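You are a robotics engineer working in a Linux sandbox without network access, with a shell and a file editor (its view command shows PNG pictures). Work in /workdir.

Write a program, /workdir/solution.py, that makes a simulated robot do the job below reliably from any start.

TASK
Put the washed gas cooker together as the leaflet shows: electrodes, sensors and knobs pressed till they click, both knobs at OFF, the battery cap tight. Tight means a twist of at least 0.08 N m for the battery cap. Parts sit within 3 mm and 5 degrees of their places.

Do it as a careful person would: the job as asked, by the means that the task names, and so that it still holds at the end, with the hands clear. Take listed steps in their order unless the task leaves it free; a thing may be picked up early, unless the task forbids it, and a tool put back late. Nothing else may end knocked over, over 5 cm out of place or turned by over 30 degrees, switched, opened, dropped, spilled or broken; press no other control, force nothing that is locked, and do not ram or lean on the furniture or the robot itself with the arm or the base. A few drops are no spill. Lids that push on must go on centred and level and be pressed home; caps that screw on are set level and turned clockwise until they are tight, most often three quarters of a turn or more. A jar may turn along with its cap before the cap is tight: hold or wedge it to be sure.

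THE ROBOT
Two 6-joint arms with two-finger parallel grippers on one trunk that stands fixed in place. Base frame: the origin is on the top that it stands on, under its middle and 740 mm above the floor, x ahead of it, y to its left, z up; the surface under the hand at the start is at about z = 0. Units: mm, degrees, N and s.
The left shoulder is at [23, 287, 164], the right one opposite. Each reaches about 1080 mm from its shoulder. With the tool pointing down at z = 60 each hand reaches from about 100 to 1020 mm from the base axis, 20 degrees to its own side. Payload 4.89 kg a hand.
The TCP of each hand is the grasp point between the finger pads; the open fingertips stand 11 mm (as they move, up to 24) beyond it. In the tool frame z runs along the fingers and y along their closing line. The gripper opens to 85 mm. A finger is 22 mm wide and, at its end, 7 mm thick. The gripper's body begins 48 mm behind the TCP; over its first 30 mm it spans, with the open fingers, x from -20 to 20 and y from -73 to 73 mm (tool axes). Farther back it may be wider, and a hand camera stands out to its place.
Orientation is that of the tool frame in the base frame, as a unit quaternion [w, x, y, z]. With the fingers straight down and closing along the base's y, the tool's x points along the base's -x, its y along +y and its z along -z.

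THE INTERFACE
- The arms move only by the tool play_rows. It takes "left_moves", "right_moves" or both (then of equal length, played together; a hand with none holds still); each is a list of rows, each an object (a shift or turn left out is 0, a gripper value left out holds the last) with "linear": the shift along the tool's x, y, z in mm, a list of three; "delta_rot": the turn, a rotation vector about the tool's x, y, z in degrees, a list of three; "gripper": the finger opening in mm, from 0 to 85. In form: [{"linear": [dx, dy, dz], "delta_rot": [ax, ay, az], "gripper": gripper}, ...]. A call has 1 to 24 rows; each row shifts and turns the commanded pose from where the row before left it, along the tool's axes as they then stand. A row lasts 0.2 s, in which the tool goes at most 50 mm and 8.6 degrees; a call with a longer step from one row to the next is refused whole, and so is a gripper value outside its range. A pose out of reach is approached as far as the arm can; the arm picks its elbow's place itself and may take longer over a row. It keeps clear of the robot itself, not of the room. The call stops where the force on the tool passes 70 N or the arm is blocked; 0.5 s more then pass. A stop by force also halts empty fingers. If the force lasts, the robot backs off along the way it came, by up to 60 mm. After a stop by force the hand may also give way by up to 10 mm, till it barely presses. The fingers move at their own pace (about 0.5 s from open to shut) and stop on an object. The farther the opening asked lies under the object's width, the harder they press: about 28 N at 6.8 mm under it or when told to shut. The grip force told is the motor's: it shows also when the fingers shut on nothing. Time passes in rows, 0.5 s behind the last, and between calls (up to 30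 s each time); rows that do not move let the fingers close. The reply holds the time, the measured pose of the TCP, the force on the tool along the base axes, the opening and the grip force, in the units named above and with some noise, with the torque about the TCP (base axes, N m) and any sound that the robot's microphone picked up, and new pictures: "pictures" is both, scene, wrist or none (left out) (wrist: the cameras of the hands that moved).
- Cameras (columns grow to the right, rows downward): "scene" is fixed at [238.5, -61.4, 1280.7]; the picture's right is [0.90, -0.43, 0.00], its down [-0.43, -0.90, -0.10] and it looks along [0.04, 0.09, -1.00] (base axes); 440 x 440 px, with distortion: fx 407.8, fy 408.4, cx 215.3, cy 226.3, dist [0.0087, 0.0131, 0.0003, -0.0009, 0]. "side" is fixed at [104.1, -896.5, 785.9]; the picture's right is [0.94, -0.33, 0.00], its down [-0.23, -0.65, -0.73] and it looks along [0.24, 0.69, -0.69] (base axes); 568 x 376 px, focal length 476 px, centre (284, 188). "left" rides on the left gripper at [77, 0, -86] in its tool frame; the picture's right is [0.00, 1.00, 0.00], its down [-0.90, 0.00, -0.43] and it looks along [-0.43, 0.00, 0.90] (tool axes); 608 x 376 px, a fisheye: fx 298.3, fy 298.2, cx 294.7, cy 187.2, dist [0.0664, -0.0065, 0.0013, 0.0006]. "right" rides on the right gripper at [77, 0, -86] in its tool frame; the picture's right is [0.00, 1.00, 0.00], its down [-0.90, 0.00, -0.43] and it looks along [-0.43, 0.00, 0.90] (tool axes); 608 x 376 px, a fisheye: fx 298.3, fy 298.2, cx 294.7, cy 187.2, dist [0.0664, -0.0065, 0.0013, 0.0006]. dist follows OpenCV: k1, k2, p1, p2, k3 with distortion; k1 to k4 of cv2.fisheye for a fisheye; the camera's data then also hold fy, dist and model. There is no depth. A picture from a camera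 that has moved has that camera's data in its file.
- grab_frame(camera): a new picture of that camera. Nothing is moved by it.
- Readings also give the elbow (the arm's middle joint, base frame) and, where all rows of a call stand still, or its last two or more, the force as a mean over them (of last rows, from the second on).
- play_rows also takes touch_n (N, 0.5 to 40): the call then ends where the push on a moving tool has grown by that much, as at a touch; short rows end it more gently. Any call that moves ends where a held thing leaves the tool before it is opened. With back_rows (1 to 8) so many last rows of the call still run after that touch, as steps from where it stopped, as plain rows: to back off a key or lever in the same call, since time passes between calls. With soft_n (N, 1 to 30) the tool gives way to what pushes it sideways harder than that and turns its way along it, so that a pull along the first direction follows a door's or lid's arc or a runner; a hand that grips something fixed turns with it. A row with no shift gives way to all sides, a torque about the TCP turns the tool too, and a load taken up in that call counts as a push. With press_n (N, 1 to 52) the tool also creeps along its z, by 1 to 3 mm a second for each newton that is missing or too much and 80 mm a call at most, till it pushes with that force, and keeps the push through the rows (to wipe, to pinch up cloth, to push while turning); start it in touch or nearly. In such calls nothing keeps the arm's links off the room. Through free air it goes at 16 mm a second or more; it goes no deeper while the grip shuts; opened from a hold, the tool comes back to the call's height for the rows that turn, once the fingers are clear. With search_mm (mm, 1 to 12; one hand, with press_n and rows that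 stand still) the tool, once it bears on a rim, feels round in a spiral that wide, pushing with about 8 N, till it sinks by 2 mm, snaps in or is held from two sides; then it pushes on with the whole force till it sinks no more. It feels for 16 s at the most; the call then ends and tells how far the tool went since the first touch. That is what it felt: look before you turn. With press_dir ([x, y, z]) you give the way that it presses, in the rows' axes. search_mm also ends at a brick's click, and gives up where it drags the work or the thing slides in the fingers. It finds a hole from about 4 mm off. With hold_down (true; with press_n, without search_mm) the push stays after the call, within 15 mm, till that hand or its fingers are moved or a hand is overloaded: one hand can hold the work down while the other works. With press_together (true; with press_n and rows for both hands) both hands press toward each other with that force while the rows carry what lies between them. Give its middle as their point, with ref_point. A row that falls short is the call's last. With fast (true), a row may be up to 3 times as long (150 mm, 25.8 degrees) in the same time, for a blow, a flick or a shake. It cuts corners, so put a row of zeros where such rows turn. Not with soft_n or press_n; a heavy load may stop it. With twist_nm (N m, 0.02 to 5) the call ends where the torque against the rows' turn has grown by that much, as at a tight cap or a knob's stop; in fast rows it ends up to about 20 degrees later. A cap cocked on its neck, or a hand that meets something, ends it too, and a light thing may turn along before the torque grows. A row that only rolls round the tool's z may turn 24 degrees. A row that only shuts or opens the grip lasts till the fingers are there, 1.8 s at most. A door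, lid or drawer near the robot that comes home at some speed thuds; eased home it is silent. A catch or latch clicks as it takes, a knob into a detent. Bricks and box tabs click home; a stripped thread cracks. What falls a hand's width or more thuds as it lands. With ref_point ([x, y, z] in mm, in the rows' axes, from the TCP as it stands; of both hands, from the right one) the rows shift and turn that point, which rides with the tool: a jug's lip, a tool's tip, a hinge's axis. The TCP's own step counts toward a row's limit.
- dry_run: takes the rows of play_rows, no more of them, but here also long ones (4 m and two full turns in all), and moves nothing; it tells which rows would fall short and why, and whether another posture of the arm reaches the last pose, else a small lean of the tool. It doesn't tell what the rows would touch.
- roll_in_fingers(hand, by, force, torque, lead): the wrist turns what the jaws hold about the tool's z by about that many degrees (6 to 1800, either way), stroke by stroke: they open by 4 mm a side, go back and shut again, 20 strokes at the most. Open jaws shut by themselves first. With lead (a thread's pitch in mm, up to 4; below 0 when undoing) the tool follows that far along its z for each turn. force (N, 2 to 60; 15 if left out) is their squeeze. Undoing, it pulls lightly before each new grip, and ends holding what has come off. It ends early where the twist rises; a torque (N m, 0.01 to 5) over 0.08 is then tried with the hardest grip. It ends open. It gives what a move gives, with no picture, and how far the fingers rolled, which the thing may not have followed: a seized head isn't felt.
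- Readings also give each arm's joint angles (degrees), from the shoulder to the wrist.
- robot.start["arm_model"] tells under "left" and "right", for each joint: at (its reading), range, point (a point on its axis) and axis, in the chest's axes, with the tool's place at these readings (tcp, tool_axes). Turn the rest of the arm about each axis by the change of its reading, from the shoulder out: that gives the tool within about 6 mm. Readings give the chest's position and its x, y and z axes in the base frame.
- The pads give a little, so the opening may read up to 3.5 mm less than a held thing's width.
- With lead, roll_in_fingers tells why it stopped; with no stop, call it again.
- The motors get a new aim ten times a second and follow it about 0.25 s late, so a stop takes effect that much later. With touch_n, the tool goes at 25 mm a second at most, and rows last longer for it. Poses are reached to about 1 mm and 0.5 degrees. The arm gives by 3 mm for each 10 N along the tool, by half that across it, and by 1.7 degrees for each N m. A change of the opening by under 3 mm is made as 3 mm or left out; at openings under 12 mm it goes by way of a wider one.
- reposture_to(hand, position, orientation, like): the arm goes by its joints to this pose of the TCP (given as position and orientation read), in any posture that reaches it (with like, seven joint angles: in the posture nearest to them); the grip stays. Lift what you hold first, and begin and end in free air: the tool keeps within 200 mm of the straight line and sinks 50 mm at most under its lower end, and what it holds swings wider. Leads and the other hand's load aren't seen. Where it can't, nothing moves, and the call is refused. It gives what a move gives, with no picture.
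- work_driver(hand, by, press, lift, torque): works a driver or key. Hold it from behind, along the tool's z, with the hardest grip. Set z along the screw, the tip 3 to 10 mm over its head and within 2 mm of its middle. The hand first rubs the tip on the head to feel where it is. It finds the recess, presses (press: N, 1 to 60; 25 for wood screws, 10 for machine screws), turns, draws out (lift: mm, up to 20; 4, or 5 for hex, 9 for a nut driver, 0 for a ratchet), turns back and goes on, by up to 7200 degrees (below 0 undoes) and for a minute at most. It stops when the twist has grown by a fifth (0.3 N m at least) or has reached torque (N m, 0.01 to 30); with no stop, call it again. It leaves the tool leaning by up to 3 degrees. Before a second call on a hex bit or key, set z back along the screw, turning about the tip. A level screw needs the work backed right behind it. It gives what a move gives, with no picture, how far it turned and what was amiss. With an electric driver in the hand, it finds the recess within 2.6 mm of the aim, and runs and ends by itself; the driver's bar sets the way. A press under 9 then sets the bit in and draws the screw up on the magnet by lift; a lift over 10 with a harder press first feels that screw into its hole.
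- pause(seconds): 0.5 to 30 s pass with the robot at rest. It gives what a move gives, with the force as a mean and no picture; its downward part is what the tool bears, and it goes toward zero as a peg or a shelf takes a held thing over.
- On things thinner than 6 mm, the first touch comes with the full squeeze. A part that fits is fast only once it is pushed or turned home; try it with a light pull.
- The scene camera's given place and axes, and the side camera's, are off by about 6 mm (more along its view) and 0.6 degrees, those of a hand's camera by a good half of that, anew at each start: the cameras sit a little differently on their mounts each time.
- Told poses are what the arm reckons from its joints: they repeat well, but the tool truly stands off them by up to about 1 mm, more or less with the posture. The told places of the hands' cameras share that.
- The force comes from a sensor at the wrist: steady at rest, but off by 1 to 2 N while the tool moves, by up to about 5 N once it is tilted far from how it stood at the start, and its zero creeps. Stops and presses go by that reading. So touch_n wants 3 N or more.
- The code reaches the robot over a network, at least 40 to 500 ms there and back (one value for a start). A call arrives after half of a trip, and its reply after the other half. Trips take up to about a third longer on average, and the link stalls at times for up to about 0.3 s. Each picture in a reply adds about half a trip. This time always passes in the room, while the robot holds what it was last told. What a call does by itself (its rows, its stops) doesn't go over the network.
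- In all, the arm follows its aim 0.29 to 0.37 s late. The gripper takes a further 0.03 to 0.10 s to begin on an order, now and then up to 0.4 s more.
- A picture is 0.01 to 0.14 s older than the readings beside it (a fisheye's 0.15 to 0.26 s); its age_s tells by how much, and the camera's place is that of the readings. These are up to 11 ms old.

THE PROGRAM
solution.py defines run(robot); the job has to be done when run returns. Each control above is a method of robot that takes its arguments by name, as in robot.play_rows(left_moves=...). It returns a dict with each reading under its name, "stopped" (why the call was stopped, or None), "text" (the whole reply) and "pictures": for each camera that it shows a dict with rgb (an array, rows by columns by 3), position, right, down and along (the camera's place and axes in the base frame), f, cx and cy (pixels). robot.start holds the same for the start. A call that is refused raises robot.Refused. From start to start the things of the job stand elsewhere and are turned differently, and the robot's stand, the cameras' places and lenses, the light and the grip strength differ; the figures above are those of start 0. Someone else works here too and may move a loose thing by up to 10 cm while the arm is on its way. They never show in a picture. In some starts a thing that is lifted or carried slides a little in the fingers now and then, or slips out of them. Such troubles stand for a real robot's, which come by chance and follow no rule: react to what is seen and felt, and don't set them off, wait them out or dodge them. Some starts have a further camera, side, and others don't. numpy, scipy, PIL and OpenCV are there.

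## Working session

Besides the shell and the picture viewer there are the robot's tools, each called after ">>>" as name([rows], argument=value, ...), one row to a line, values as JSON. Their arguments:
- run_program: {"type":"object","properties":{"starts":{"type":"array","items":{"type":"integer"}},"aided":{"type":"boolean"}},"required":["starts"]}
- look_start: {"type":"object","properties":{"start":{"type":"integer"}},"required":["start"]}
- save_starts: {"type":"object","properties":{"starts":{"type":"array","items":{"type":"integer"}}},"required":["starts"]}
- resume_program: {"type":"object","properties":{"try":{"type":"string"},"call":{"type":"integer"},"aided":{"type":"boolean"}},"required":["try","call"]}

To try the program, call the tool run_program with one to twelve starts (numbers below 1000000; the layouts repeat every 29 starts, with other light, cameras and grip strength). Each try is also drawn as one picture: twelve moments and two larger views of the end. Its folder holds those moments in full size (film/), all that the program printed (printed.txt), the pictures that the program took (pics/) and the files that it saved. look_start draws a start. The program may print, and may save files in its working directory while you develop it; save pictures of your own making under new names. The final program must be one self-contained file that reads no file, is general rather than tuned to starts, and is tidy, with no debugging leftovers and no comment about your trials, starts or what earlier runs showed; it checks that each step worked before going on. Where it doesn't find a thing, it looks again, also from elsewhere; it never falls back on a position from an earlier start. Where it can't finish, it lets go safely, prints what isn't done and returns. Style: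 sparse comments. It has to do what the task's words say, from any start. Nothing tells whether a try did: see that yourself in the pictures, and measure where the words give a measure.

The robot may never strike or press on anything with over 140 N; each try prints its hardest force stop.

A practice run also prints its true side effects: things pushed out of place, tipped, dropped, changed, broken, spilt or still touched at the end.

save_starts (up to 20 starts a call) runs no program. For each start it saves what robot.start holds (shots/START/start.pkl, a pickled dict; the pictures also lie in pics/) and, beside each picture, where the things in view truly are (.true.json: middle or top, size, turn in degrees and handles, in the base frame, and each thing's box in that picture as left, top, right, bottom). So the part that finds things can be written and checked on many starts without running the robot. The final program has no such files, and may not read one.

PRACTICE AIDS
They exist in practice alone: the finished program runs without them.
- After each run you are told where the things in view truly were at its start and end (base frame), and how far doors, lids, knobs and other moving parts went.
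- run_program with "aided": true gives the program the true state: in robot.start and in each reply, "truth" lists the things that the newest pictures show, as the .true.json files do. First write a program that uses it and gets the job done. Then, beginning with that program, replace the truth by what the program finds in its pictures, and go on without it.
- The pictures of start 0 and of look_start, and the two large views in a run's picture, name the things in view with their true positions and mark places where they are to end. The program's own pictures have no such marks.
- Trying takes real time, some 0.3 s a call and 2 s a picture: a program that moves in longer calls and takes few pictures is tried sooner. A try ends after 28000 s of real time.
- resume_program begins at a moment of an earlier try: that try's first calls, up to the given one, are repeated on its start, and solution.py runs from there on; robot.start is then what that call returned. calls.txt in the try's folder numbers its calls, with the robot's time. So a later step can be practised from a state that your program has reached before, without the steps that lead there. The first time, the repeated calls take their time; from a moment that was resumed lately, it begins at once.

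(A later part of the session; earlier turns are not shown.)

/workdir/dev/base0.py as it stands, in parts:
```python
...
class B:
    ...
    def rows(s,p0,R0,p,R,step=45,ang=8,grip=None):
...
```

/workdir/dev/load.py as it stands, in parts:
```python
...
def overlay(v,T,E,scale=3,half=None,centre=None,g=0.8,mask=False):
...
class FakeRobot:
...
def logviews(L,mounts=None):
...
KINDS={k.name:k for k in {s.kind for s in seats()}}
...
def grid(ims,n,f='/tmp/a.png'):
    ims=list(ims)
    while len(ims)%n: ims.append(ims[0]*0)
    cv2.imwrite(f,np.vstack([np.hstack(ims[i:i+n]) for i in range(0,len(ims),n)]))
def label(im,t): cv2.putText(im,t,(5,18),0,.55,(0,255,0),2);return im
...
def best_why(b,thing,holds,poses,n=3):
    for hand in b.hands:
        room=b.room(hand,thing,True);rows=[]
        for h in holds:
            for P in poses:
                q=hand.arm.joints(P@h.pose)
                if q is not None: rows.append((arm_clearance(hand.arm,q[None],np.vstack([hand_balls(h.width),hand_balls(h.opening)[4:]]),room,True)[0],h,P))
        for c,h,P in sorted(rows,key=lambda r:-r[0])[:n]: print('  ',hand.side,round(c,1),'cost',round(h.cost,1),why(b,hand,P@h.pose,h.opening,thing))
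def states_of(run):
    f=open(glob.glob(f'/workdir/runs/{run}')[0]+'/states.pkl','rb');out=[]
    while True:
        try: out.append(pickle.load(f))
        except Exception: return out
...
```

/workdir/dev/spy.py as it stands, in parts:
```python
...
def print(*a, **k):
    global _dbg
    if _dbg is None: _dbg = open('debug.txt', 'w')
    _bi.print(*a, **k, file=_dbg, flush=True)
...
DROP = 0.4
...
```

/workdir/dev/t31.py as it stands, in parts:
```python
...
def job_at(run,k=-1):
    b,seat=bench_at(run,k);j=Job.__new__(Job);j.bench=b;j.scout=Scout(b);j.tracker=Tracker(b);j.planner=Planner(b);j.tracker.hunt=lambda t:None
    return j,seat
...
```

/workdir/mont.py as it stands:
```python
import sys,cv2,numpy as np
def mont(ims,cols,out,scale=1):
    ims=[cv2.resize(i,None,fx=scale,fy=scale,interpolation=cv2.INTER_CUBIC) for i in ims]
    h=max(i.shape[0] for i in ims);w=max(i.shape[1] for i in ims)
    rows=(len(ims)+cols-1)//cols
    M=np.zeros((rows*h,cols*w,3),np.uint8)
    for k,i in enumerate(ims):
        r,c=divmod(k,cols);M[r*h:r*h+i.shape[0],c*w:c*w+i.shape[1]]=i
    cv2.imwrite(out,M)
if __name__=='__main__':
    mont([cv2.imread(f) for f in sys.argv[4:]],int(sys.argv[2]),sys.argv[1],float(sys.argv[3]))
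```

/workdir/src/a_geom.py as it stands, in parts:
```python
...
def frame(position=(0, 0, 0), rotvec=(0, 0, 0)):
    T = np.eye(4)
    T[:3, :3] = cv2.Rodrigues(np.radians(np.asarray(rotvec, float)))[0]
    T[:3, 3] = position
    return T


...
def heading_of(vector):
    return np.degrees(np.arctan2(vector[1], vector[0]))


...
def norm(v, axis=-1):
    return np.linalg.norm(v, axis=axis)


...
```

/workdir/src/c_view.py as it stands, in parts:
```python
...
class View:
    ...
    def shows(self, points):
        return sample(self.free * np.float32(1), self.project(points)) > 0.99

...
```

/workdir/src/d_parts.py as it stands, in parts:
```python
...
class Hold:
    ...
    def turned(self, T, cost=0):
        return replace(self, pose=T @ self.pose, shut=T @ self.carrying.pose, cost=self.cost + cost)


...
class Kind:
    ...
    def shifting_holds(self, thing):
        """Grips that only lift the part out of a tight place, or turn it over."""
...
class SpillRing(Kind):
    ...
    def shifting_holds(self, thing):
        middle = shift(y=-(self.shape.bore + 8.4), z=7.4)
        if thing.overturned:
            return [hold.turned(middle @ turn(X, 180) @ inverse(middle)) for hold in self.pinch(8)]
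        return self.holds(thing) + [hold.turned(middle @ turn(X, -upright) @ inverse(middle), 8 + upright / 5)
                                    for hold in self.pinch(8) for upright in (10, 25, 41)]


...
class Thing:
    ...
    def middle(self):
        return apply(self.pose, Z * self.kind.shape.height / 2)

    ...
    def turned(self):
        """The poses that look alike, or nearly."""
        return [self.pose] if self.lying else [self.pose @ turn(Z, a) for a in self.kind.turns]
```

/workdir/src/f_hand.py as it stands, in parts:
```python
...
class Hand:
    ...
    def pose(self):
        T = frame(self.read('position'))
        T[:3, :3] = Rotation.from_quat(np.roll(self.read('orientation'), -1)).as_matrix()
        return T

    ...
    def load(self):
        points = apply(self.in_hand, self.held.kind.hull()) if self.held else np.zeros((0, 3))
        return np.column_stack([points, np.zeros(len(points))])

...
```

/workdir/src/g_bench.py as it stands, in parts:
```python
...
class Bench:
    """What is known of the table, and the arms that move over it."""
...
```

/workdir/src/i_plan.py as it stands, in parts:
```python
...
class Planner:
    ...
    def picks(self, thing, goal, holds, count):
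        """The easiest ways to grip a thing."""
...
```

```bash
cd /workdir; for s in 3 5 7 8 9 10 11 12 13 14 15 16; do tail -1 runs/018_start$s/debug.txt; done; cat > dev/brief.sh <<'E'
#!/bin/bash
# brief.sh run: only the notable lines
grep -v "the force on the tool changed\|^  found\|^  shut\|^  lifted\|^  cooker\|^  at \|^  line\|heard.: .snap\|^  in hand\|^  down\|it sank and\|^calibr" /workdir/runs/$1/debug.txt | sed 's/  */ /g; s/\[ /[/g; s/ \]/]/g; s/{.press_n[^}]*}//; s/array//g; s/, / /g' | cut -c1-${2:-130}
E
chmod +x dev/brief.sh; dev/brief.sh 018_start15 | head -120
```

```text
END 586 2213.1 5008 564
END 572 2431.4 5684 680
END 407 2351.6 6867 1252
END 556 2326.8 5854 827
END 441 2325.4 5957 898
END 420 2311.7 6470 1091
END 452 2310.8 6384 992
END 481 2316.4 6421 1026
END 440 2376.2 7258 1488
END 399 2319.7 6589 1154
END 316 2348.6 6978 1375
END 478 2350.6 6113 949
 missing [] 20
== 0 flame sensor 0 # 33 140.9
 plan direct left [156. -128. 4.] tilt 90 1.7 9 55 [156. 60. -35.] 12.8 [505. -25. 68.] 0
 look [144.5 -139.1 4.4] [0.6 2.4] 0.63 [1.06 0.58] False
 pressed [-0.6 -0.2 -0.8] [-6.5 1.3 22.2] 8.8 True
 seated [-0.5 0.2 0.4] [0.1 -0.7 0.] 0.67 1.0
== 1 flame sensor 0 # 48 212.4
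 hunt examine flame sensor [221. -113. 4.] 4 # 53 cpu 61
 fallen? [229. -27. 8.] tilt 68 0.28 (([0.37 0.61 0.41 -1.26 0.53]) ([0.8 0.5]))
 fallen? [309. 18. 3.] tilt 77 0.22 (([0.4  1.  0.08 -2.76 0.5]) ([0.71 0.61]))
 fallen? [229. -34. 7.] tilt 107 0.22 (([0.27 0.59 0.5  -2.39 0.49]) ([0.29 0.7]))
 hunt examine flame sensor [229. -27. 8.] 4 # 58 cpu 89
 fallen? [220. -113. 4.] tilt 90 0.74 (([0.75 0.73 0.97 -0.78 0.45]) ([1.19 0.79]))
 fallen? [303. -156. 12.] tilt 67 0.24 (([0.44 1.  0.07 3.49 0.6]) ([0.84 0.66]))
 fallen? [228. -26. 6.] tilt 74 0.23 (([0.28 0.59 0.52 -0.8  0.31]) ([0.53 0.43]))
flame sensor: there is no room to grip it
== 1 flame sensor 1 # 58 296.1
 hunt examine flame sensor [220. -113. 4.] 4 # 63 cpu 128
 fallen? [224. -113. 4.] tilt 90 0.41 (([0.47 0.67 0.63 1.5  0.46]) ([0.72 0.87]))
 fallen? [302. -241. 13.] tilt 71 0.24 (([0.44 1.  0.09 5.5  0.58]) ([0.82 0.69]))
 fallen? [307. 18. 5.] tilt 85 0.22 (([0.41 1.  0.08 0.36 0.49]) ([0.71 0.71]))
flame sensor: there is no room to grip it
== 1 flame sensor 2 # 63 348.1
 hunt examine flame sensor [224. -113. 4.] 4 # 68 cpu 166
 fallen? [307. -247. 7.] tilt 73 0.22 (([0.41 1.  0.08 1.28 0.57]) ([0.79 0.7]))
 fallen? [307. -149. 7.] tilt 90 0.21 (([0.41 1.  0.06 2.55 0.58]) ([0.79 0.53]))
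 fallen? [318. 10. 75.] tilt 42 0.16 (([0.26 0.93 0.17 -2.22 0.62]) ([0.78 0.31]))
 hunt examine flame sensor [307. -247. 7.] 4 # 73 cpu 192
 fallen? [309. -295. 15.] tilt 79 0.32 (([0.47 0.91 0.26 9.21 0.48]) ([0.79 0.34]))
 fallen? [322. -190. 76.] tilt 143 0.2 (([0.27 0.87 0.39 -0.29 0.53]) ([0.62 0.73]))
 fallen? [332. -124. 82.] tilt 14 0.13 (([0.23 0.79 0.08 4.36 0.]) ([0.13]))
 hunt comb flame sensor [224. -113. 4.] 12 # 86 cpu 220
 fallen? [-45. -301. 32.] tilt 22 0.15 (([0.23 0.64 0.25 16.39 0.]) ([0.15]))
 fallen? [111. -349. 26.] tilt 116 0.15 (([0.25 0.47 0.19 17.51 0.24]) ([0.23 0.39]))
 fallen? [103. -349. 11.] tilt 126 0.12 (([0.28 0.23 0.16 1.74 0.13]) ([0.2  0.25]))
 fallen? [67. -17. 33.] tilt 55 0.12 (([0.32 0.32 0.  21.73 0.39]) ([0.51 0.19]))
 fallen? [-54. -182. 16.] tilt 0 0 
 fallen? [-42. -172. 32.] tilt 0 0 
 fallen? [-49. 188. 24.] tilt 68 0 
 fallen? [-34. 193. 32.] tilt 0 0 
 fallen? [-56. 212. 24.] tilt 68 0 
 fallen? [305. -294. 23.] tilt 68 0.27 (([0.38 0.91 0.3  14.75 0.57]) ([0.84 0.51]))
 fallen? [308. -223. 18.] tilt 70 0.27 (([0.39 0.82 0.27 10.1  0.44]) ([0.71 0.69]))
 fallen? [323. -309. 10.] tilt 61 0.26 (([0.44 0.74 0.14 1.51 0.51]) ([0.67 0.77]))
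 fallen? [221. -108. 6.] tilt 99 0.38 (([0.55 0.9  0.29 -2.33 0.71]) ([1.09 0.68]))
 fallen? [223. -120. 15.] tilt 57 0.34 (([0.46 0.55 0.35 4.86 0.84]) ([1.18 1.01]))
 fallen? [228. -175. 6.] tilt 77 0.3 (([0.43 0.5  0.29 -2.22 0.63]) ([0.92 0.66]))
 fallen? [309. 95. 20.] tilt 124 0.26 (([0.46 0.81 0.11 9.01 0.36]) ([0.62 0.43]))
 fallen? [336. 111. 22.] tilt 71 0.24 (([0.42 0.72 0.12 15.17 0.43]) ([0.68 0.56]))
 fallen? [304. 81. 29.] tilt 72 0.16 (([0.3  1.  0.08 21.59 0.47]) ([0.63 0.59]))
 fallen? [462. -437. 30.] tilt 112 0.23 (([0.37 0.39 0.32 21.51 0.51]) ([0.59 0.74]))
 fallen? [332. -309. 20.] tilt 109 0.21 (([0.35 0.62 0.18 12.01 0.36]) ([0.58 0.54]))
 fallen? [455. -382. 25.] tilt 63 0.12 (([0.21 0.64 0.16 15.92 0.42]) ([0.55 0.21]))
 fallen? [336. 111. 22.] tilt 71 0.24 (([0.42 0.72 0.12 15.17 0.43]) ([0.68 0.56]))
 fallen? [545. 113. 24.] tilt 68 0 
 fallen? [557. 111. 8.] tilt 68 0 
 hunt examine flame sensor [221. -108. 6.] 4 # 91 cpu 301
 fallen? [220. -112. 4.] tilt 90 0.46 (([0.61 0.79 0.39 -0.5  0.53]) ([0.99 0.73]))
 fallen? [229. -27. 8.] tilt 69 0.23 (([0.28 0.59 0.58 -0.06 0.46]) ([0.69 0.63]))
 fallen? [307. -28. 10.] tilt 62 0.19 (([0.36 0.75 0.06 0.57 0.26]) ([0.45 0.37]))
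flame sensor: there is no room to grip it
== 1 flame sensor 3 # 91 573.5
 hunt examine flame sensor [220. -112. 4.] 4 # 96 cpu 342
 fallen? [220. -112. 4.] tilt 90 0.52 (([0.6  0.79 0.67 -1.14 0.57]) ([1.1  0.75]))
 fallen? [308. -247. 5.] tilt 81 0.25 (([0.46 1.  0.1  -0.85 0.52]) ([0.77 0.59]))
 fallen? [229. -34. 7.] tilt 71 0.23 (([0.29 0.66 0.48 0.56 0.55]) ([0.78 0.61]))
flame sensor: there is no room to grip it
== 1 flame sensor 4 # 96 625.5
 hunt examine flame sensor [220. -112. 4.] 4 # 101 cpu 382
 fallen? [220. -113. 5.] tilt 83 0.45 (([0.57 0.78 0.46 -0.69 0.47]) ([0.92 0.73]))
 fallen? [240. -92. 33.] tilt 0 0.2 (([0.23 0.87 0.63 16.01 0.]) ([0.2]))
 fallen? [221. -140. 4.] tilt 90 0.2 (([0.34 0.76 0.13 -1.46 0.69]) ([0.36 0.89]))
flame sensor: there is no room to grip it
== 1 flame sensor 5 # 101 677.6
 hunt examine flame sensor [220. -113. 5.] 4 # 106 cpu 421
 fallen? [220. -113. 4.] tilt 90 0.43 (([0.6  0.78 0.33 -0.84 0.59]) ([1.02 0.72]))
 fallen? [235. -100. 16.] tilt 81 0.25 (([0.42 0.82 0.15 9.99 0.45]) ([0.71 0.25]))
 fallen? [307. -23. 11.] tilt 55 0.24 (([0.46 0.66 0.06 -0.29 0.54]) ([0.77 0.39]))
flame sensor: there is no room to grip it
== 1 flame sensor 6 # 106 729.7
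 hunt examine flame sensor [220. -113. 4.] 4 # 111 cpu 460
 fallen? [220. -112. 4.] tilt 90 0.48 (([0.62 0.78 0.47 -0.69 0.6]) ([1.08 0.61]))
 fallen? [307. -243. 6.] tilt 78 0.23 (([0.42 1.  0.09 0.37 0.57]) ([0.8 0.7]))
 fallen? [228. -40. 7.] tilt 90 0.23 (([0.28 0.57 0.54 2.53 0.54]) ([0.77 0.61]))
flame sensor: there is no room to grip it
== 1 flame sensor 7 # 111 781.9
 hunt examine flame sensor [220. -112. 4.] 4 # 116 cpu 499
 fallen? [220. -112. 4.] tilt 90 0.45 (([0.6  0.79 0.39 -0.3  0.52]) ([0.97 0.62]))
 fallen? [237. -104. 10.] tilt 59 0.26 (([0.38 0.84 0.27 1.48 0.31]) ([0.57 0.29]))
 fallen? [228. -39. 7.] tilt 102 0.2 (([0.26 0.56 0.46 1.06 0.65]) ([0.66 0.85]))
flame sensor: there is no room to grip it
== 1 flame sensor 8 # 116 834.0
 hunt examine flame sensor [220. -112. 4.] 4 # 121 cpu 539
 fallen? [220. -112. 4.] tilt 90 0.44 (([0.63 0.79 0.3  -0.77 0.56]) ([1.  0.68]))
 fallen? [309. -24. 9.] tilt 63 0.24 (([0.45 0.65 0.06 -1.53 0.56]) ([0.8 0.5]))
 fallen? [228. -36. 7.] tilt 105 0.21 (([0.26 0.52 0.57 0.16 0.51]) ([0.66 0.73]))
flame sensor: there is no room to grip it
== 1 flame sensor 9 # 121 886.0
 hunt examine flame sensor [220. -112. 4.] 4 # 126 cpu 578
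 fallen? [220. -111. 8.] tilt 70 0.31 (([0.41 0.81 0.4  -1.69 0.51]) ([0.81 0.72]))
 fallen? [311. -189. 76.] tilt 146 0.22 (([0.35 0.83 0.22 -0.6  0.62]) ([0.47 0.85]))
 fallen? [230. -28. 6.] tilt 75 0.21 (([0.25 0.61 0.57 -0.31 0.48]) ([0.69 0.42]))
 hunt comb flame sensor [220. -112. 4.] 8 # 134 cpu 606
 fallen? [-31. -244. 24.] tilt 68 0 
 fallen? [-50. -266. 20.] tilt 90 0 
 fallen? [-48. -243. 8.] tilt 68 0 
 fallen? [-61. -47. 11.] tilt 96 0.3 (([0.4  0.7  0.37 5.99 0.13]) ([0.37 0.42]))
 fallen? [67. 12. 9.] tilt 90 0.29 (([0.47 0.92 0.17 4.71 0.28]) ([0.57 0.42]))
 fallen? [-51. -62. 22.] tilt 90 0.27 (([0.36 0.94 0.37 17.39 0.15]) ([0.42 0.4]))
 fallen? [64. 18. 5.] tilt 83 0.27 (([0.44 0.82 0.18 -1.6  0.2]) ([0.47 0.29]))
 fallen? [68. 30. 17.] tilt 65 0.23 (([0.36 0.78 0.22 8.58 0.12]) ([0.35 0.32]))
 fallen? [76. 2. 24.] tilt 68 0 
 fallen? [192. -261. 15.] tilt 77 0.14 (([0.3  0.66 0.02 9.06 0.34]) ([0.48 0.18]))
 fallen? [322. -312. 24.] tilt 68 0 
 fallen? [310. -321. 32.] tilt 0 0 
 fallen? [248. -11. 9.] tilt 79 0.26 (([0.35 0.5  0.4  3.22 0.45]) ([0.71 0.37]))
 fallen? [303. -5. 23.] tilt 61 0.26 (([0.61 0.29 0.09 13.36 0.3]) ([0.56 0.34]))
 fallen? [302. 11. 19.] tilt 120 0.24 (([0.42 0.63 0.11 8.97 0.34]) ([0.53 0.57]))
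 fallen? [313. 99. 3.] tilt 82 0.29 (([0.5  0.66 0.14 -2.59 0.44]) ([0.74 0.36]))
 fallen? [308. 85. 16.] tilt 81 0.23 (([0.39 0.68 0.14 10.82 0.45]) ([0.63 0.68]))
```

```bash
cd /workdir && cat > dev/story.py <<'E'
import sys,re,glob
def vec(l,i=0): return re.findall(r'\[([^\[\]]*)\]',l)[i].split()
def iv(l,i=0): return ','.join(str(round(float(a))) for a in vec(l,i))
for run in sys.argv[1:]:
  for d in sorted(glob.glob('/workdir/runs/'+run),key=lambda s:int(s.split('start')[1])):
    print('#####',d.split('/')[-1]);rows=[];first=False
    for l in open(d+'/debug.txt'):
        l=l.rstrip()
        if l.startswith('=='):
            m=l.split('#');rows.append([m[0].split()[1],m[0].split()[-2][:5],m[1].split()[0],[]]);continue
        if not rows:
            if l.startswith('  missing') and '[]' not in l: print(l)
            continue
        o=rows[-1][3]
        if l.startswith('  plan'): o.append(l.split()[1][0].upper()+l.split()[2][0]+('/t'+l.split('tilt')[1].split()[0] if l.split('tilt')[1].split()[0] not in('0','90') else '')+('>'+l.split()[-1] if l.split()[-1] not in('0','90') else ''))
        elif l.startswith('  look'):
            m=l.split(']')[2].split()[0]
            if m=='None' or float(m)<.42: o.append('look'+m)
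        elif l.startswith('  INJECT'): o.append('INJ')
        elif 'left the tool' in l: o.append('DROP')
        elif 'passes' in l or 'blocked' in l: o.append('STOP')
        elif l.startswith('  hunt'): first=True;o.append('ex' if 'examine' in l else 'COMB');comb='comb' in l.split()[1]
        elif l.startswith('  fallen?') and first and not comb: first=False;o[-1]+='('+iv(l)+' t'+l.split('tilt')[1].split()[0]+' '+l.split('tilt')[1].split()[1]+')'
        elif l.startswith('  missing'): o.append('srch'+('' if '[]' in l else '!'))
        elif l.startswith('  pressed'):
            if abs(float(vec(l)[2]))>3 and l.endswith('False') and rows[-1][0]!='19': o.append('pr'+vec(l)[2])
        elif l.startswith('  searched'): o.append('sp'+vec(l)[2])
        elif l.startswith('  seen at'): o.append('seen'+l.split()[-1])
        elif l.startswith('  pushed'): o.append('push'+l[-5:].strip()[0])
        elif l.startswith('  seated'): o.append('ok' if float(l.split()[-2])>.42 else 'ok?'+l.split()[-2])
        elif l.startswith('  set down'): o.append('sd')
        elif l.startswith('  COOKER'): o.append('CM')
        elif l.startswith('SKIP'): o.append('SKIP')
        elif not l.startswith((' ','END')): o.append('<'+l.split(': ')[-1].replace('there is ','').replace('it slipped out of the fingers','slip').replace('no room to grip it','room').replace('was stopped on its way','stop').replace('the left arm ','').replace('the right arm ','')[:22]+'>')
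    last=None;out=[]
    for i,k,n,o in rows:
        if i!=last: out.append([f'{i} {k} #{n}:'])
        t=' '.join(o);t=re.sub(r'(INJ|DROP) <(stop|slip)>',r'\1',t)
        out[-1].append(t);last=i
    for o in out:
        t=' | '.join(o[1:])
        if not re.fullmatch(r'((S[lr] sd|[DS][lr]) \| )*D[lr] ok',t): print(o[0],t[:420])
E
python3 dev/story.py 018_start3 018_start5 018_start7 018_start8 018_start9 018_start10
```

```text
##### 018_start3
0 senso #32: Dl INJ | ex(192,-25,4 t90 0.67) Dr ok
1 senso #61: Sr | Dr INJ | ex(275,-101,6 t81 0.63) Sr/t81 srch <it is not in the hand> | Sr INJ | ex(428,-334,8 t67 0.39) ex(427,-333,4 t90 0.76) Sr sd | Dr ok
2 elect #131: Dl INJ | ex(202,45,4 t90 0.64) Dl ok
4 ring #184: Dl DROP | ex(324,342,7 t0 0.71) Dl ok
5 ring #208: Dl INJ | ex(475,-97,69 t0 0.51)
7 head #235: Dl INJ | ex(86,269,10 t0 0.78) Dl ok
8 ring #261: Dl INJ | ex(571,157,32 t90 0.49) ex(472,110,93 t10 0.41) Sl/t10 sd ex(390,302,6 t0 0.7) | Dl ok
9 ring #308: Dr INJ | ex(352,-102,71 t22 0.55) Sr/t22 sd ex(407,-275,6 t0 0.77) | Dr ok
10 cap #348: Dr INJ | ex(467,106,95 t0 0.44)
11 cap #361: Dl INJ | ex(543,28,68 t0 0.8) Dl INJ | ex(513,-39,72 t20 0.79) Sl/t20 sd ex(150,-58,7 t0 0.8) | Dl ok
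13 suppo #428: Dr look0.35 srch | Dr ok
15 bezel #454: Dr INJ | ex(327,-55,66 t0 0.64) Dr INJ | ex(339,-76,70 t9 0.63) Sr/t9 sd ex(349,-296,4 t0 0.62) | Dr ok
17 knob #518: Dr | Dr INJ | ex(147,-93,12 t0 0.68) Dr ok
18 knob #543: Dr | Dr INJ | ex(250,193,12 t0 0.62) Dr ok
##### 018_start5
1 senso #43: Sl sd | Dr seen0.56 ok pushT
2 elect #78: Dr INJ | ex(535,180,68 t121 0.44) Sr/t121 look0.23 ex(531,179,68 t102 0.68) | Sr/t102 look0.33 sd | Dl ok
3 elect #130: Sl INJ sd <slip> | ex(144,87,4 t90 0.58) Sl sd | Dl seen0.5 ok pushT
8 ring #225: Dl INJ | ex(458,338,14 t17 0.68) Sl/t17 sd ex(370,432,6 t0 0.74) | Dl ok
9 ring #265: Dr INJ | ex(139,-141,6 t0 0.73) Dr ok
10 cap #291: Dr ok ex(483,155,95 t0 0.34)
14 bezel #344: Dl INJ | ex(456,-250,4 t0 0.57) Dl ok
15 bezel #367: Dl INJ | ex(272,597,4 t0 0.71) Dl ok
18 knob #416: Dr | Dr INJ | ex(297,90,18 t22 0.26) COMB ex(285,94,15 t12 0.35) Sl/t12 look0.2 ex(285,94,16 t13 0.37) | Sl/t13 look0.27 sd ex(230,-107,19 t25 0.31) COMB ex(232,-109,18 t20 0.27) ex(658,-44,34 t37 0.57) ex(639,44,39 t95 0.41) | ex(642,-47,34 t11 0.41) ex(639,47,25 t83 0.47) <room> | ex(646,95,39 t90 0.41) <room> | ex(642,45,23 t7 0.38) <room> | ex(644,95,38 t90 0.43) <room> | ex(643,43,22 t170 0.4) <room> | ex(657,-5
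19 cap #551: Dl look0.04 srch! | Dl ok
##### 018_start7
0 senso #28: Sr INJ | ex(434,217,4 t90 0.48) ex(86,-47,4 t90 0.73) <room> | ex(434,217,4 t90 0.38) <room> | ex(86,-47,4 t90 0.77) <room> | ex(434,217,6 t98 0.46) <room> | ex(86,-47,4 t90 0.7) <room> | ex(434,217,4 t90 0.44) <room> | ex(86,-47,5 t84 0.69) <room> | ex(434,217,4 t90 0.42) <room> | ex(86,-47,5 t82 0.69) <room> | ex(434,217,6 t78 0.35) <room> | ex(86,-47,6 t79 0.63) <room> | SKIP
1 senso #98: ex(434,217,5 t96 0.48) <room> | ex(86,-47,4 t90 0.73) <room> | ex(434,217,4 t90 0.43) <room> | ex(86,-47,4 t90 0.76) <room> | ex(434,218,4 t90 0.45) <room> | ex(86,-47,6 t81 0.68) <room> | ex(434,217,4 t90 0.45) <room> | ex(86,-47,6 t80 0.72) <room> | ex(434,217,4 t90 0.45) <room> | ex(86,-47,5 t84 0.71) <room> | ex(434,217,6 t97 0.5) <room> | ex(86,-47,5 t82 0.71) <room> | SKIP
9 ring #259: Dr INJ | ex(361,-509,6 t0 0.77) Dr ok
10 cap #283: Dr INJ | ex(574,-263,7 t180 0.75) Sr/t180>72 sd ex(480,-372,7 t0 0.91) | Dr ok
11 cap #323: Dr INJ DROP | ex(469,293,7 t0 0.77) Dr ok
12 suppo #347: Dr INJ | ex(485,131,69 t0 0.58) Dr ok
13 suppo #370: Dl DROP | ex(626,344,3 t0 0.81) Dl INJ | ex(478,-106,73 t0 0.63) Dl ok
##### 018_start8
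3 elect #89: Sl look0.33 ex(301,263,20 t70 0.33) ex(315,184,74 t0 0.31) COMB ex(199,345,13 t73 0.43) <it is not in the hand> | ex(140,288,23 t13 0.34) ex(204,345,25 t60 0.55) <room> | Sl/t60 look0.25 ex(141,290,26 t16 0.36) ex(205,345,23 t61 0.64) | Sl/t61 look0.18 ex(142,290,30 t11 0.43) ex(227,181,8 t67 0.21) COMB ex(140,286,32 t36 0.37) ex(137,284,9 t64 0.25) ex(612,428,20 t81 0.25) ex(606,410,31 t0 0.29) ex(126,125,14 t14 0.4
5 ring #244: Dl INJ | ex(456,-174,39 t49 0.62) Sl/t49 sd ex(390,-256,7 t0 0.71) | Dl ok
6 head #287: Dr INJ | ex(556,4,72 t0 0.69) Dr ok
7 head #312: Dr look0.24 srch | Dl ok
9 ring #342: Dl DROP | ex(391,-406,6 t0 0.73) Dl ok
10 cap #365: Dr INJ | ex(463,54,73 t12 0.79) Sr/t12 sd ex(471,-235,7 t0 0.83) | Dr ok ex(474,167,94 t0 0.39)
12 suppo #420: Dl INJ | ex(496,198,72 t6 0.54) Dl/t6 pr4.8 sp3.2 ok
14 bezel #462: Dl INJ | ex(126,114,4 t0 0.76) Dl ok
18 knob #524: Dl | Dl INJ | ex(168,-34,22 t61 0.38) ex(162,-31,12 t0 0.71) Dl ok
##### 018_start9
1 senso #44: ex COMB ex ex(321,288,5 t82 0.23) ex(383,286,32 t106 0.3) ex(541,286,10 t122 0.29) ex(572,332,12 t85 0.33) ex(320,617,78 t0 0.29) ex(236,600,40 t8 0.23) ex(555,477,108 t10 0.24) ex(474,610,74 t134 0.29) <room> | <it had to be sought> SKIP
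2 elect #93: Sl INJ sd <slip> | ex(171,822,4 t90 0.68) Dl ok
3 elect #118: Sl sd | Dl ok?0.36
7 head #180: Dl INJ | ex(476,397,78 t0 0.62)
9 ring #205: Dl INJ | ex(580,487,39 t84 0.53) ex(559,600,125 t114 0.48) Sl/t114>62 look0.18 ex(504,661,78 t90 0.18) ex(563,561,126 t63 0.25) COMB ex(485,723,28 t90 0.38) ex(548,624,126 t118 0.45) | Sl/t118>62 look0.11 ex(566,500,123 t111 0.31) ex(563,405,126 t112 0.39) | Sl/t112 look0.36 ex(445,340,71 t11 0.42) ex(445,339,76 t153 0.63) | Sl/t153>62 sd ex(231,159,6 t0 0.82) | Dl ok
10 cap #303: Dl ok ex(583,478,32 t90 0.27) ex(643,502,40 t69 0.35) | ex(572,622,27 t68 0.43) ex(477,603,94 t0 0.45) <room>
11 cap #334: Dl ok ex(612,360,33 t76 0.28) ex(571,456,23 t66 0.3)
13 suppo #365: Dl INJ | ex(477,398,65 t0 0.69)
15 bezel #388: Dl INJ | ex(391,325,65 t6 0.59) Dl/t6 ok
16 batte #413: Dl INJ | ex(123,566,6 t90 0.59) ex(122,567,6 t90 0.64) <room> | ex(122,567,6 t90 0.61) <room> | ex(123,567,6 t90 0.65) <room> | 
##### 018_start10
0 senso #31: Sl INJ | ex(356,-72,66 t90 0.78) Sl sd | Dl ok
1 senso #71: Sl srch <it is not in the hand> | Sr INJ sd <slip> | ex(411,-488,4 t90 0.78) Dr ok
2 elect #110: Dl seen0.66 ok pushT
3 elect #132: Sl sd | Dl look0.41 INJ | ex(486,-207,75 t0 0.34) ex(616,-189,22 t90 0.37) ex(631,-250,17 t5 0.42) <room> | ex(727,-131,27 t62 0.38) ex(636,-68,28 t19 0.54) <room> | ex(642,-192,34 t8 0.42) ex(638,-92,27 t0 0.31) COMB ex(721,-50,36 t67 0.44) ex(644,-69,35 t9 0.31) ex ex(328,24,78 t127 0.26) ex(320,-56,100 t0 0.24) ex(572,60,103 t6 0.36) ex(639,75,26 t6 0.5) <room> | ex(638,36,16 t0 0.54) <room> | ex(727,-65,24 t9 0.5
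4 ring #313: Dl INJ | ex(490,135,42 t43 0.67) Sl/t43 INJ | ex(469,168,14 t8 0.72) Sl/t8 sd ex(390,294,7 t0 0.71) | Dl ok
```

```bash
cd /workdir && python3 dev/story.py 018_start11 018_start12 018_start13 018_start14 018_start15 018_start16
```

```text
##### 018_start11
0 senso #33: Dl INJ | ex(82,107,4 t90 0.78) ex(83,147,4 t90 0.72) Sl | ex(82,108,4 t90 0.78) <room> | Sl sd | Dl seen0.54 ok pushT
1 senso #90: Sl INJ | ex(182,61,4 t90 0.59) Dl seen0.45 ok pushT
2 elect #124: Sl sd | Dl INJ | ex(568,361,97 t6 0.35) ex(498,306,72 t90 0.72) Sl look0.14 ex(497,306,72 t90 0.66) | Sl look0.16 sd | Dl seen0.72 ok pushT
3 elect #191: Sl INJ | ex(305,235,7 t63 0.54) ex(315,302,67 t82 0.26) COMB ex(632,366,17 t11 0.55) <room> | ex(637,403,24 t7 0.49) <room> | ex(641,388,27 t12 0.44) <room> | ex(633,366,17 t8 0.52) <room> | ex(636,259,28 t13 0.45) ex(639,384,23 t114 0.53) <room> | ex(639,401,26 t6 0.5) <room> | ex(634,366,17 t6 0.6) <room> | ex(692,270,12 t68 0.46) ex(709,374,31 t12 0.57) <room> | ex(629,356,16 t64 0.52) ex(641,288,35 t20 0.48) <roo
5 ring #322: Dl INJ | ex(479,58,80 t15 0.68) Sl/t15 sd ex(369,-184,7 t0 0.66) | Dl INJ | ex(463,27,73 t0 0.71) Dl ok
10 cap #432: Dl pr3.4 sp3.6 ok
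##### 018_start12
0 senso #33: Sl sd | Dl INJ | ex(558,210,7 t90 0.28) COMB ex(484,291,4 t90 0.68) ex(591,306,25 t6 0.29) ex(461,214,7 t105 0.24) ex(483,291,5 t71 0.48) ex(287,32,4 t90 0.45) <room> | Sl | ex(480,291,8 t109 0.49) <room> | ex(287,31,5 t96 0.44) <room> | ex(352,215,7 t107 0.27) ex(483,292,6 t74 0.59) <room> | Sl/t74 | Dl seen0.28 pr-5.6 seen0.45 ok?0.21 ex(513,92,75 t44 0.48) | Sl/t44 look0.39 | Sl sd | Dl pr-9.5 seen0.58 ok SKIP
1 senso #165: Dl INJ | ex(523,21,66 t90 0.73) Sl sd | Dl ok
2 elect #202: Dr INJ | ex(479,140,72 t90 0.72) Sr look0.22 ex(479,140,72 t90 0.57) | Sr look0.23 sd | Dr INJ | ex(631,57,20 t7 0.5) ex(506,130,85 t12 0.54) Sr/t12 sd ex(148,60,16 t0 0.39) | Dr ok
3 elect #283: Sr INJ sd <slip> | ex(262,193,4 t90 0.56) Dr ok
4 ring #312: Dr DROP | ex(375,298,7 t0 0.62) Dr INJ | ex(395,300,7 t0 0.59) Dl ok
5 ring #351: Dl INJ | ex(464,-128,76 t10 0.66) Sl/t10 sd ex(371,320,7 t0 0.7) | Dl pr7.5 sp4.9 DROP | ex(485,-102,73 t0 0.64) Dl ok
6 head #412: Dl INJ | ex(231,-356,10 t0 0.75) Dl INJ | ex(365,-249,10 t0 0.73) Dl ok
7 head #450: Dl INJ | ex(233,177,10 t0 0.77) ex(233,178,10 t0 0.7) Dl ok
##### 018_start13
0 senso #34: Dl pr-5.6 seen0.51 ok pushT
1 senso #55: Sl sd | Dl pr-6.6 seen0.66 ok pushT
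2 elect #86: Sl | Sl INJ | ex(161,232,4 t90 0.61) ex(247,265,4 t90 0.56) <room> | ex(161,232,4 t90 0.57) <room> | ex(247,265,4 t90 0.66) <room> | ex(162,232,4 t90 0.56) <room> | ex(247,265,4 t90 0.61) <room> | ex(162,232,4 t90 0.6) <room> | ex(247,265,4 t90 0.61) <room> | ex(161,232,4 t90 0.59) <room> | ex(247,265,4 t90 0.63) <room> | ex(161,232,4 t90 0.59) <room> | SKIP
3 elect #157: ex(247,265,4 t90 0.62) <room> | ex(162,232,4 t90 0.57) <room> | ex(247,265,4 t90 0.58) <room> | ex(161,232,4 t90 0.66) <room> | ex(247,265,4 t90 0.59) <room> | ex(162,232,4 t90 0.64) <room> | ex(247,265,4 t90 0.61) <room> | ex(161,232,4 t90 0.58) <room> | ex(247,265,4 t90 0.62) <room> | ex(162,232,4 t90 0.61) <room> | ex(247,265,6 t79 0.5) <room> | ex(161,232,4 t90 0.59) <room> | SKIP
5 ring #235: Dl INJ | ex(370,-84,15 t10 0.61) Sl/t10 sd ex(130,106,7 t0 0.66) | Dl ok
10 cap #326: Dl ok ex(490,290,95 t0 0.56)
12 suppo #352: Dl INJ | ex(637,315,84 t90 0.29) ex(628,187,82 t90 0.17) COMB ex(578,176,82 t63 0.23) ex(618,170,73 t90 0.25) Dl pr10.5 sp6.8 pr9.8 sp2.7 ok
13 suppo #407: <it had to be sought> SKIP
15 bezel #420: Dl pr-4.3 ok ex(364,84,66 t0 0.58)
##### 018_start14
0 senso #32: Dr look0.4 INJ | ex(429,90,66 t90 0.59) Sr INJ | ex(331,39,116 t9 0.28) ex(415,-52,66 t90 0.85) Sr sd | Dr ok
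2 elect #113: Dl INJ | ex(496,112,95 t11 0.32) ex(622,6,28 t65 0.46) Sl sd | Dl look0.38 ok
3 elect #158: ex(639,8,24 t5 0.34) <room> | ex(666,-119,21 t0 0.47) ex(588,-147,18 t105 0.19) COMB ex(636,45,25 t90 0.51) ex(723,165,14 t75 0.48) <room> | ex(845,198,19 t142 0.53) ex COMB ex(534,408,36 t0 0.29) ex(638,175,30 t10 0.52) ex(639,174,24 t0 0.53) <room> | ex(640,174,24 t0 0.51) <room> | ex(638,137,16 t0 0.52) <room> | ex(639,157,20 t10 0.46) <room> | ex(638,137,16 t0 0.51) <room> | ex(633,10,33 t15 0.48) ex(723,121,22 t
4 ring #301: Dr INJ | ex(429,300,7 t0 0.55) Dr ok
5 ring #327: Dr INJ | ex(381,-270,7 t0 0.68) Dr pr-5.1 ok
7 head #367: Dl look0.12 srch | Dl INJ | ex(300,341,10 t0 0.75) Dl ok
##### 018_start15
1 senso #48: ex(229,-27,8 t68 0.28) ex(220,-113,4 t90 0.74) <room> | ex(224,-113,4 t90 0.41) <room> | ex(307,-247,7 t73 0.22) ex(309,-295,15 t79 0.32) COMB ex(220,-112,4 t90 0.46) <room> | ex(220,-112,4 t90 0.52) <room> | ex(220,-113,5 t83 0.45) <room> | ex(220,-113,4 t90 0.43) <room> | ex(220,-112,4 t90 0.48) <room> | ex(220,-112,4 t90 0.45) <room> | ex(220,-112,4 t90 0.44) <room> | ex(220,-111,8 t70 0.31) COMB ex(428,118,24 t10
2 elect #180: Dr pr-6.3 seen0.81 ok pushT
3 elect #202: Dr INJ | ex(628,-264,19 t0 0.36) ex(538,-175,64 t111 0.43) Sr/t111 look0.32 | Sr look0.3 ex(636,-107,27 t12 0.46) ex(545,-179,78 t13 0.33) COMB ex(742,-51,36 t0 0.42) ex(730,-67,24 t8 0.39) | ex(679,-89,17 t68 0.34) <room> | ex(631,17,17 t65 0.44) ex(757,-61,32 t0 0.45) <room> | ex COMB ex(749,151,20 t66 0.36) ex(631,41,18 t77 0.49) <room> | ex(643,-55,33 t9 0.46) ex(540,-174,69 t72 0.41) <room> | Sl/t72 look0.15 ex(
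##### 018_start16
0 senso #32: Dr INJ | ex(140,92,4 t90 0.65) ex(140,92,4 t90 0.66) Dr pr-7. seen0.59 ok pushT
1 senso #73: Sr INJ | ex(144,-119,4 t90 0.57) Sr sd | Dr ok
2 elect #111: Sl sd | Dl INJ | ex(500,166,66 t90 0.59) Sl look0.35 sd | Dl INJ | ex(315,288,5 t83 0.57) Dl/t83 | Dl seen0.5 ok pushT
3 elect #185: Sl look0.34 INJ | ex(212,139,4 t90 0.71) Dr INJ | ex(578,-108,76 t38 0.37) ex(485,-61,71 t62 0.64) Sr/t62 look0.18 ex(582,-155,90 t0 0.34) ex(485,-61,71 t60 0.71) | Sr/t60 look0.21 sd | Dr ok
4 ring #260: Dr INJ | ex(427,331,7 t0 0.61) Dr DROP | ex(421,336,7 t0 0.61) Dr DROP | ex(474,283,7 t0 0.69) Dl ok
5 ring #311: Dl INJ | ex(447,-267,7 t0 0.66) Dr ok
7 head #352: Dl INJ | ex(298,25,30 t90 0.29) COMB ex(308,32,22 t90 0.21) ex(354,205,88 t90 0.23) ex(-75,-349,39 t90 0.17) ex(-77,-237,31 t90 0.16) ex(564,198,117 t90 0.42) ex(628,79,23 t83 0.37) ex(616,13,22 t90 0.3) COMB ex(589,100,40 t74 0.27) ex(641,34,30 t90 0.38) <room> | ex(616,90,35 t90 0.32) COMB ex(638,130,31 t90 0.39) <room> | ex(637,31,22 t90 0.36) ex(640,32,32 t90 0.35) <room> | ex(615,89,31 t90 0.28) COMB ex(643,36,3
```

```bash
cd /workdir && cat >> dev/load.py <<'E'
def hunts_of(run):
    f=open(glob.glob(f'/workdir/runs/{run}')[0]+'/hunts.pkl','rb');out=[]
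    while True:
        try: out.append(pickle.load(f))
        except Exception: return out
def bench_of(run,st):
    L0=pickle.load(open(glob.glob(f'/workdir/runs/{run}')[0]+'/log.pkl','rb'))
    b=Bench(FakeRobot(L0[2]));b.cooker,b.span=st['cooker'],st['span']
    b.things=[Thing(KINDS[a],*r) for a,*r in st['things']]
    for s,j in zip(b.seats,st['seats']): s.thing=None if j is None else b.things[j]
    for h,r in zip(b.hands,st['hands']): h.mount,h.calibrated=r[:2]
    return b
def views_of(run,n0=0,n1=10**6):
    st=states_of(run)[0][3];M={s:h[0] for s,h in zip(('left','right'),st['hands'])}
    f=open(glob.glob(f'/workdir/runs/{run}')[0]+'/log.pkl','rb');L=[]
    while len(L)<=n1:
        try: e=pickle.load(f)
        except Exception: break
        if 0<len(L)<n0: e[2]['pictures']={}
        L.append(e)
    return [v for v in logviews(L,M) if v.n>=max(n0,1)]
def crop(v,p,half=(80,60),scale=2,text=''):
    return label(overlay(v,frame(p),np.zeros((1,3)),scale,half),text or str(v.n))
def show(ims,n):
    if os.path.exists('/tmp/a.png'): os.remove('/tmp/a.png')
    grid(ims,n)
E
cat > dev/t32.py <<'E'
import sys; sys.path.insert(0,'/workdir/dev')
from load import *
ims=[]
for a in sys.argv[1:]:
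    run,n0,p=a.split(':');p=np.array(p.split(','),float);n0=int(n0)
    V=[v for v in views_of(run,n0,n0+14) if v.shows(p[None])[0]]
    V=sorted(V,key=lambda v:norm(v.eye-p))[:2]
    ims+=[crop(v,p,(70,55),2,f'{run[9:]}:{v.n}') for v in V]
show(ims,4)
E
python3 dev/t32.py 018_start7:40:86,-47,4 018_start7:40:434,217,4 018_start9:45:166,478,4 018_start13:100:247,265,4 018_start13:100:161,232,4 018_start15:50:220,-113,4 018_start12:70:287,32,4 018_start9:425:123,566,6
```

```text
(no output)
```

View /tmp/a.png

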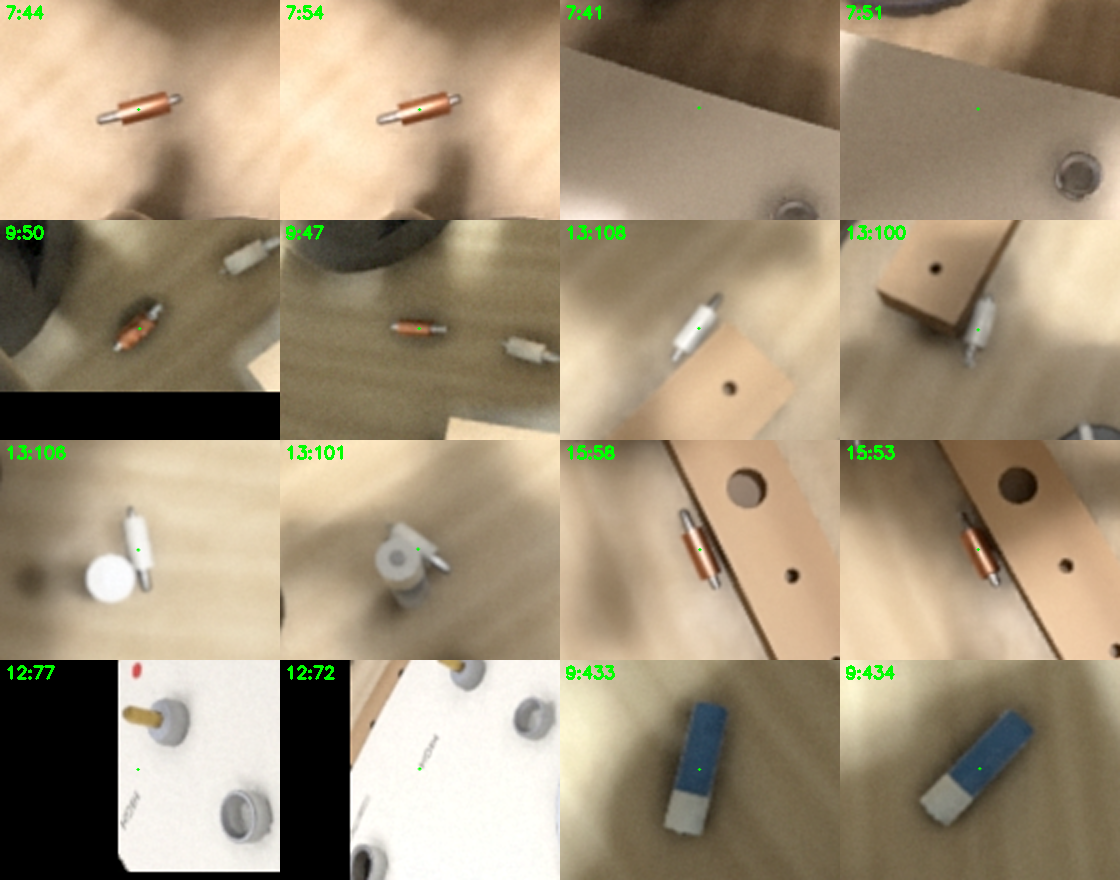

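```bash
cd /workdir && cat > dev/t33.py <<'E'
import sys; sys.path.insert(0,'/workdir/dev')
from t31 import *
def case(run,n):
    S=states_of(run);k=max(i for i,s in enumerate(S) if s[0]<=n);return job_at(run,k)
if __name__=='__main__':
  for a in sys.argv[1:]:
    run,n=a.split(':');j,seat=case(run,int(n));b=j.bench;print(a,seat.kind.name,[h.calibrated for h in b.hands],b.hands[0].arm.base.round())
    for t in b.loose:
        if t.kind is seat.kind:
            print(' ',t.middle.round(),'head',round(heading_of(t.pose[:3,2])),'picks',len(j.planner.picks(t,None,t.kind.shifting_holds(t),5)));best_why(b,t,t.kind.shifting_holds(t),t.turned(),1)
E
python3 dev/t33.py 018_start7:60 018_start9:44 018_start9:430 018_start12:100 018_start13:86 018_start15:48 018_start11:62 2>&1 | cut -c1-190 | sed 's/  */ /g'
```

```text
018_start7:60 flame sensor [True, True] [ 60. 420. 164.]
 [434. 217. 4.] head -3 picks 0
 left -15.7 cost 7.5 q=[ 9. 10. 134. 144. 90. 97.] hand -15.6 ball [ 0. -40. -41. 22.] at [474.7 220.1 64.6] links 65 own 247 142 85
 right -15.7 cost 7.5 q=[ 49. 44. 77. 121. 90. 142.] hand -15.6 ball [ 0. 40. -41. 22.] at [474.7 220.1 64.6] links 65 own 434 245 75
 [ 86. -47. 4.] head -124 picks 0
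 left -1.4 cost 18.0 q=[ 55. 16. 127. 130. 63. 62.] hand -1.4 ball [ 0. 34. -25. 20.] at [ 96.6 -10.6 48.8] links 68 own 265 166 127
 right -1.4 cost 18.0 q=[ 51. 9. 132. 118. 71. -144.] hand -1.4 ball [ 0. -34. -25. 20.] at [ 96.6 -10.6 48.8] links 68 own 199 150 114
018_start9:44 flame sensor [True, True] [ 60. 420. 164.]
 [165. 479. 4.] head -90 picks 0
 left -5.1 cost 20.4 q=[-66. -7. 151. 104. 104. -16.] hand 12.1 ball [ 0. -27. 10. 6.] at [186.8 462.4 18.1] links 46 own 3 59 51
 right -16.8 cost 20.4 q=[ 64. 60. 62. 138. 51. 115.] hand -15.7 ball [ 0. -34. -25. 20.] at [160.7 435.8 44.1] links -17 own 454 259 118
018_start9:430 battery [True, True] [ 60. 420. 164.]
 [122. 567. 6.] head -141 picks 0
 left -12.4 cost 18.0 q=[-103. -14. 152. 110. 99. 163.] hand 12.2 ball [ 0. 28. 9. 6.] at [150.7 563.6 18.2] links 108 own 37 51 67
 right -99.9 cost 6.0 q=[ 84. 78. 20. 120. 111. -139.] hand -25.3 ball [ -44. 0. -100. 26.] at [ 47.5 506.7 90.7] links -100 own 483 284 78
018_start12:100 flame sensor [True, True] [ 60. 420. 164.]
 [287. 32. 4.] head 86 picks 0
 left 0.2 cost 7.5 q=[ 43. 12. 131. 143. 90. -141.] hand 0.2 ball [ 0. -40. -41. 22.] at [284.7 72.3 64.6] links 68 own 279 156 99
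 right 0.2 cost 7.5 q=[ 48. 18. 122. 140. 90. 52.] hand 0.2 ball [ 0. 40. -41. 22.] at [284.7 72.3 64.6] links 68 own 328 182 106
 [480. 291. 8.] head 5 picks 0
 left 0.5 cost 9.0 q=[ 8. 14. 131. 149. 106. -139.] hand 2.3 ball [ 0. -30. -25. 20.] at [466.8 307.2 58.1] links 71 own 288 155 83
 right 0.5 cost 9.0 q=[ 48. 49. 73. 137. 84. -164.] hand 2.3 ball [ 0. -30. -25. 20.] at [466.8 307.2 58.1] links 71 own 449 249 94
018_start13:86 spark electrode [True, True] [ 60. 420. 164.]
 [247. 262. 4.] head 98 picks 0
 left -3.4 cost 15.0 q=[ 14. -11. 150. 125. 96. 157.] hand 1.9 ball [ 11. -19. 12. 0.] at [262.5 273.4 13.1] links 70 own 91 60 69
 right -3.4 cost 15.0 q=[ 59. 38. 89. 129. 75. -84.] hand 1.9 ball [ 11. -19. 12. 0.] at [262.5 273.4 13.1] links 27 own 432 232 96
 [199. 240. 4.] head 43 picks 5
 left 10.3 cost 15.0 q=[ 13. -19. 154. 121. 87. -170.] hand 11.8 ball [ 0. -27. 10. 6.] at [195.5 266.8 17.8] links 89 own 44 35 88
 right -5.8 cost 18.0 q=[ 62. 33. 114. 175. 77. -23.] hand -5.8 ball [ -44. 0. -100. 26.] at [198.6 223.4 135.4] links 11 own 398 201 81
018_start15:48 flame sensor [True, True] [ 60. 420. 164.]
 [ 221. -113. 4.] head -93 picks 0
 left -1.7 cost 7.5 q=[ 60. 24. 113. 137. 90. -123.] hand -1.6 ball [ 11. -21. 11. 0.] at [227.6 -92.5 12.6] links 60 own 384 202 105
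 right -1.7 cost 7.5 q=[ 40. -1. 146. 146. 90. 43.] hand -1.7 ball [-11. 28. 11. 0.] at [228. -85.5 12.6] links 96 own 152 79 101
018_start11:62 flame sensor [True, True] [ 60. 420. 164.]
 [ 83. 147. 4.] head -99 picks 5
 left 10.3 cost 3.0 q=[ 64. -5. 146. 129. 98. -34.] hand 10.4 ball [ 0. -17. 11. 6.] at [ 67. 152.4 16.4] links 24 own 104 80 54
 right 8.4 cost 18.0 q=[ 62. 23. 128. 165. 63. 119.] hand 12.5 ball [ 0. -27. 10. 6.] at [ 61.7 131.1 18.5] links 32 own 345 166 106
 [ 82. 108. 4.] head 80 picks 5
 left 7.8 cost 15.0 q=[ 48. -10. 154. 142. 75. -98.] hand 11.7 ball [ 0. -27. 10. 6.] at [ 62.8 126.7 17.8] links 87 own 101 30 103
 right 7.8 cost 15.0 q=[ 69. 24. 110. 121. 82. -147.] hand 11.7 ball [ 0. -27. 10. 6.] at [ 62.8 126.7 17.8] links 10 own 354 208 104
```

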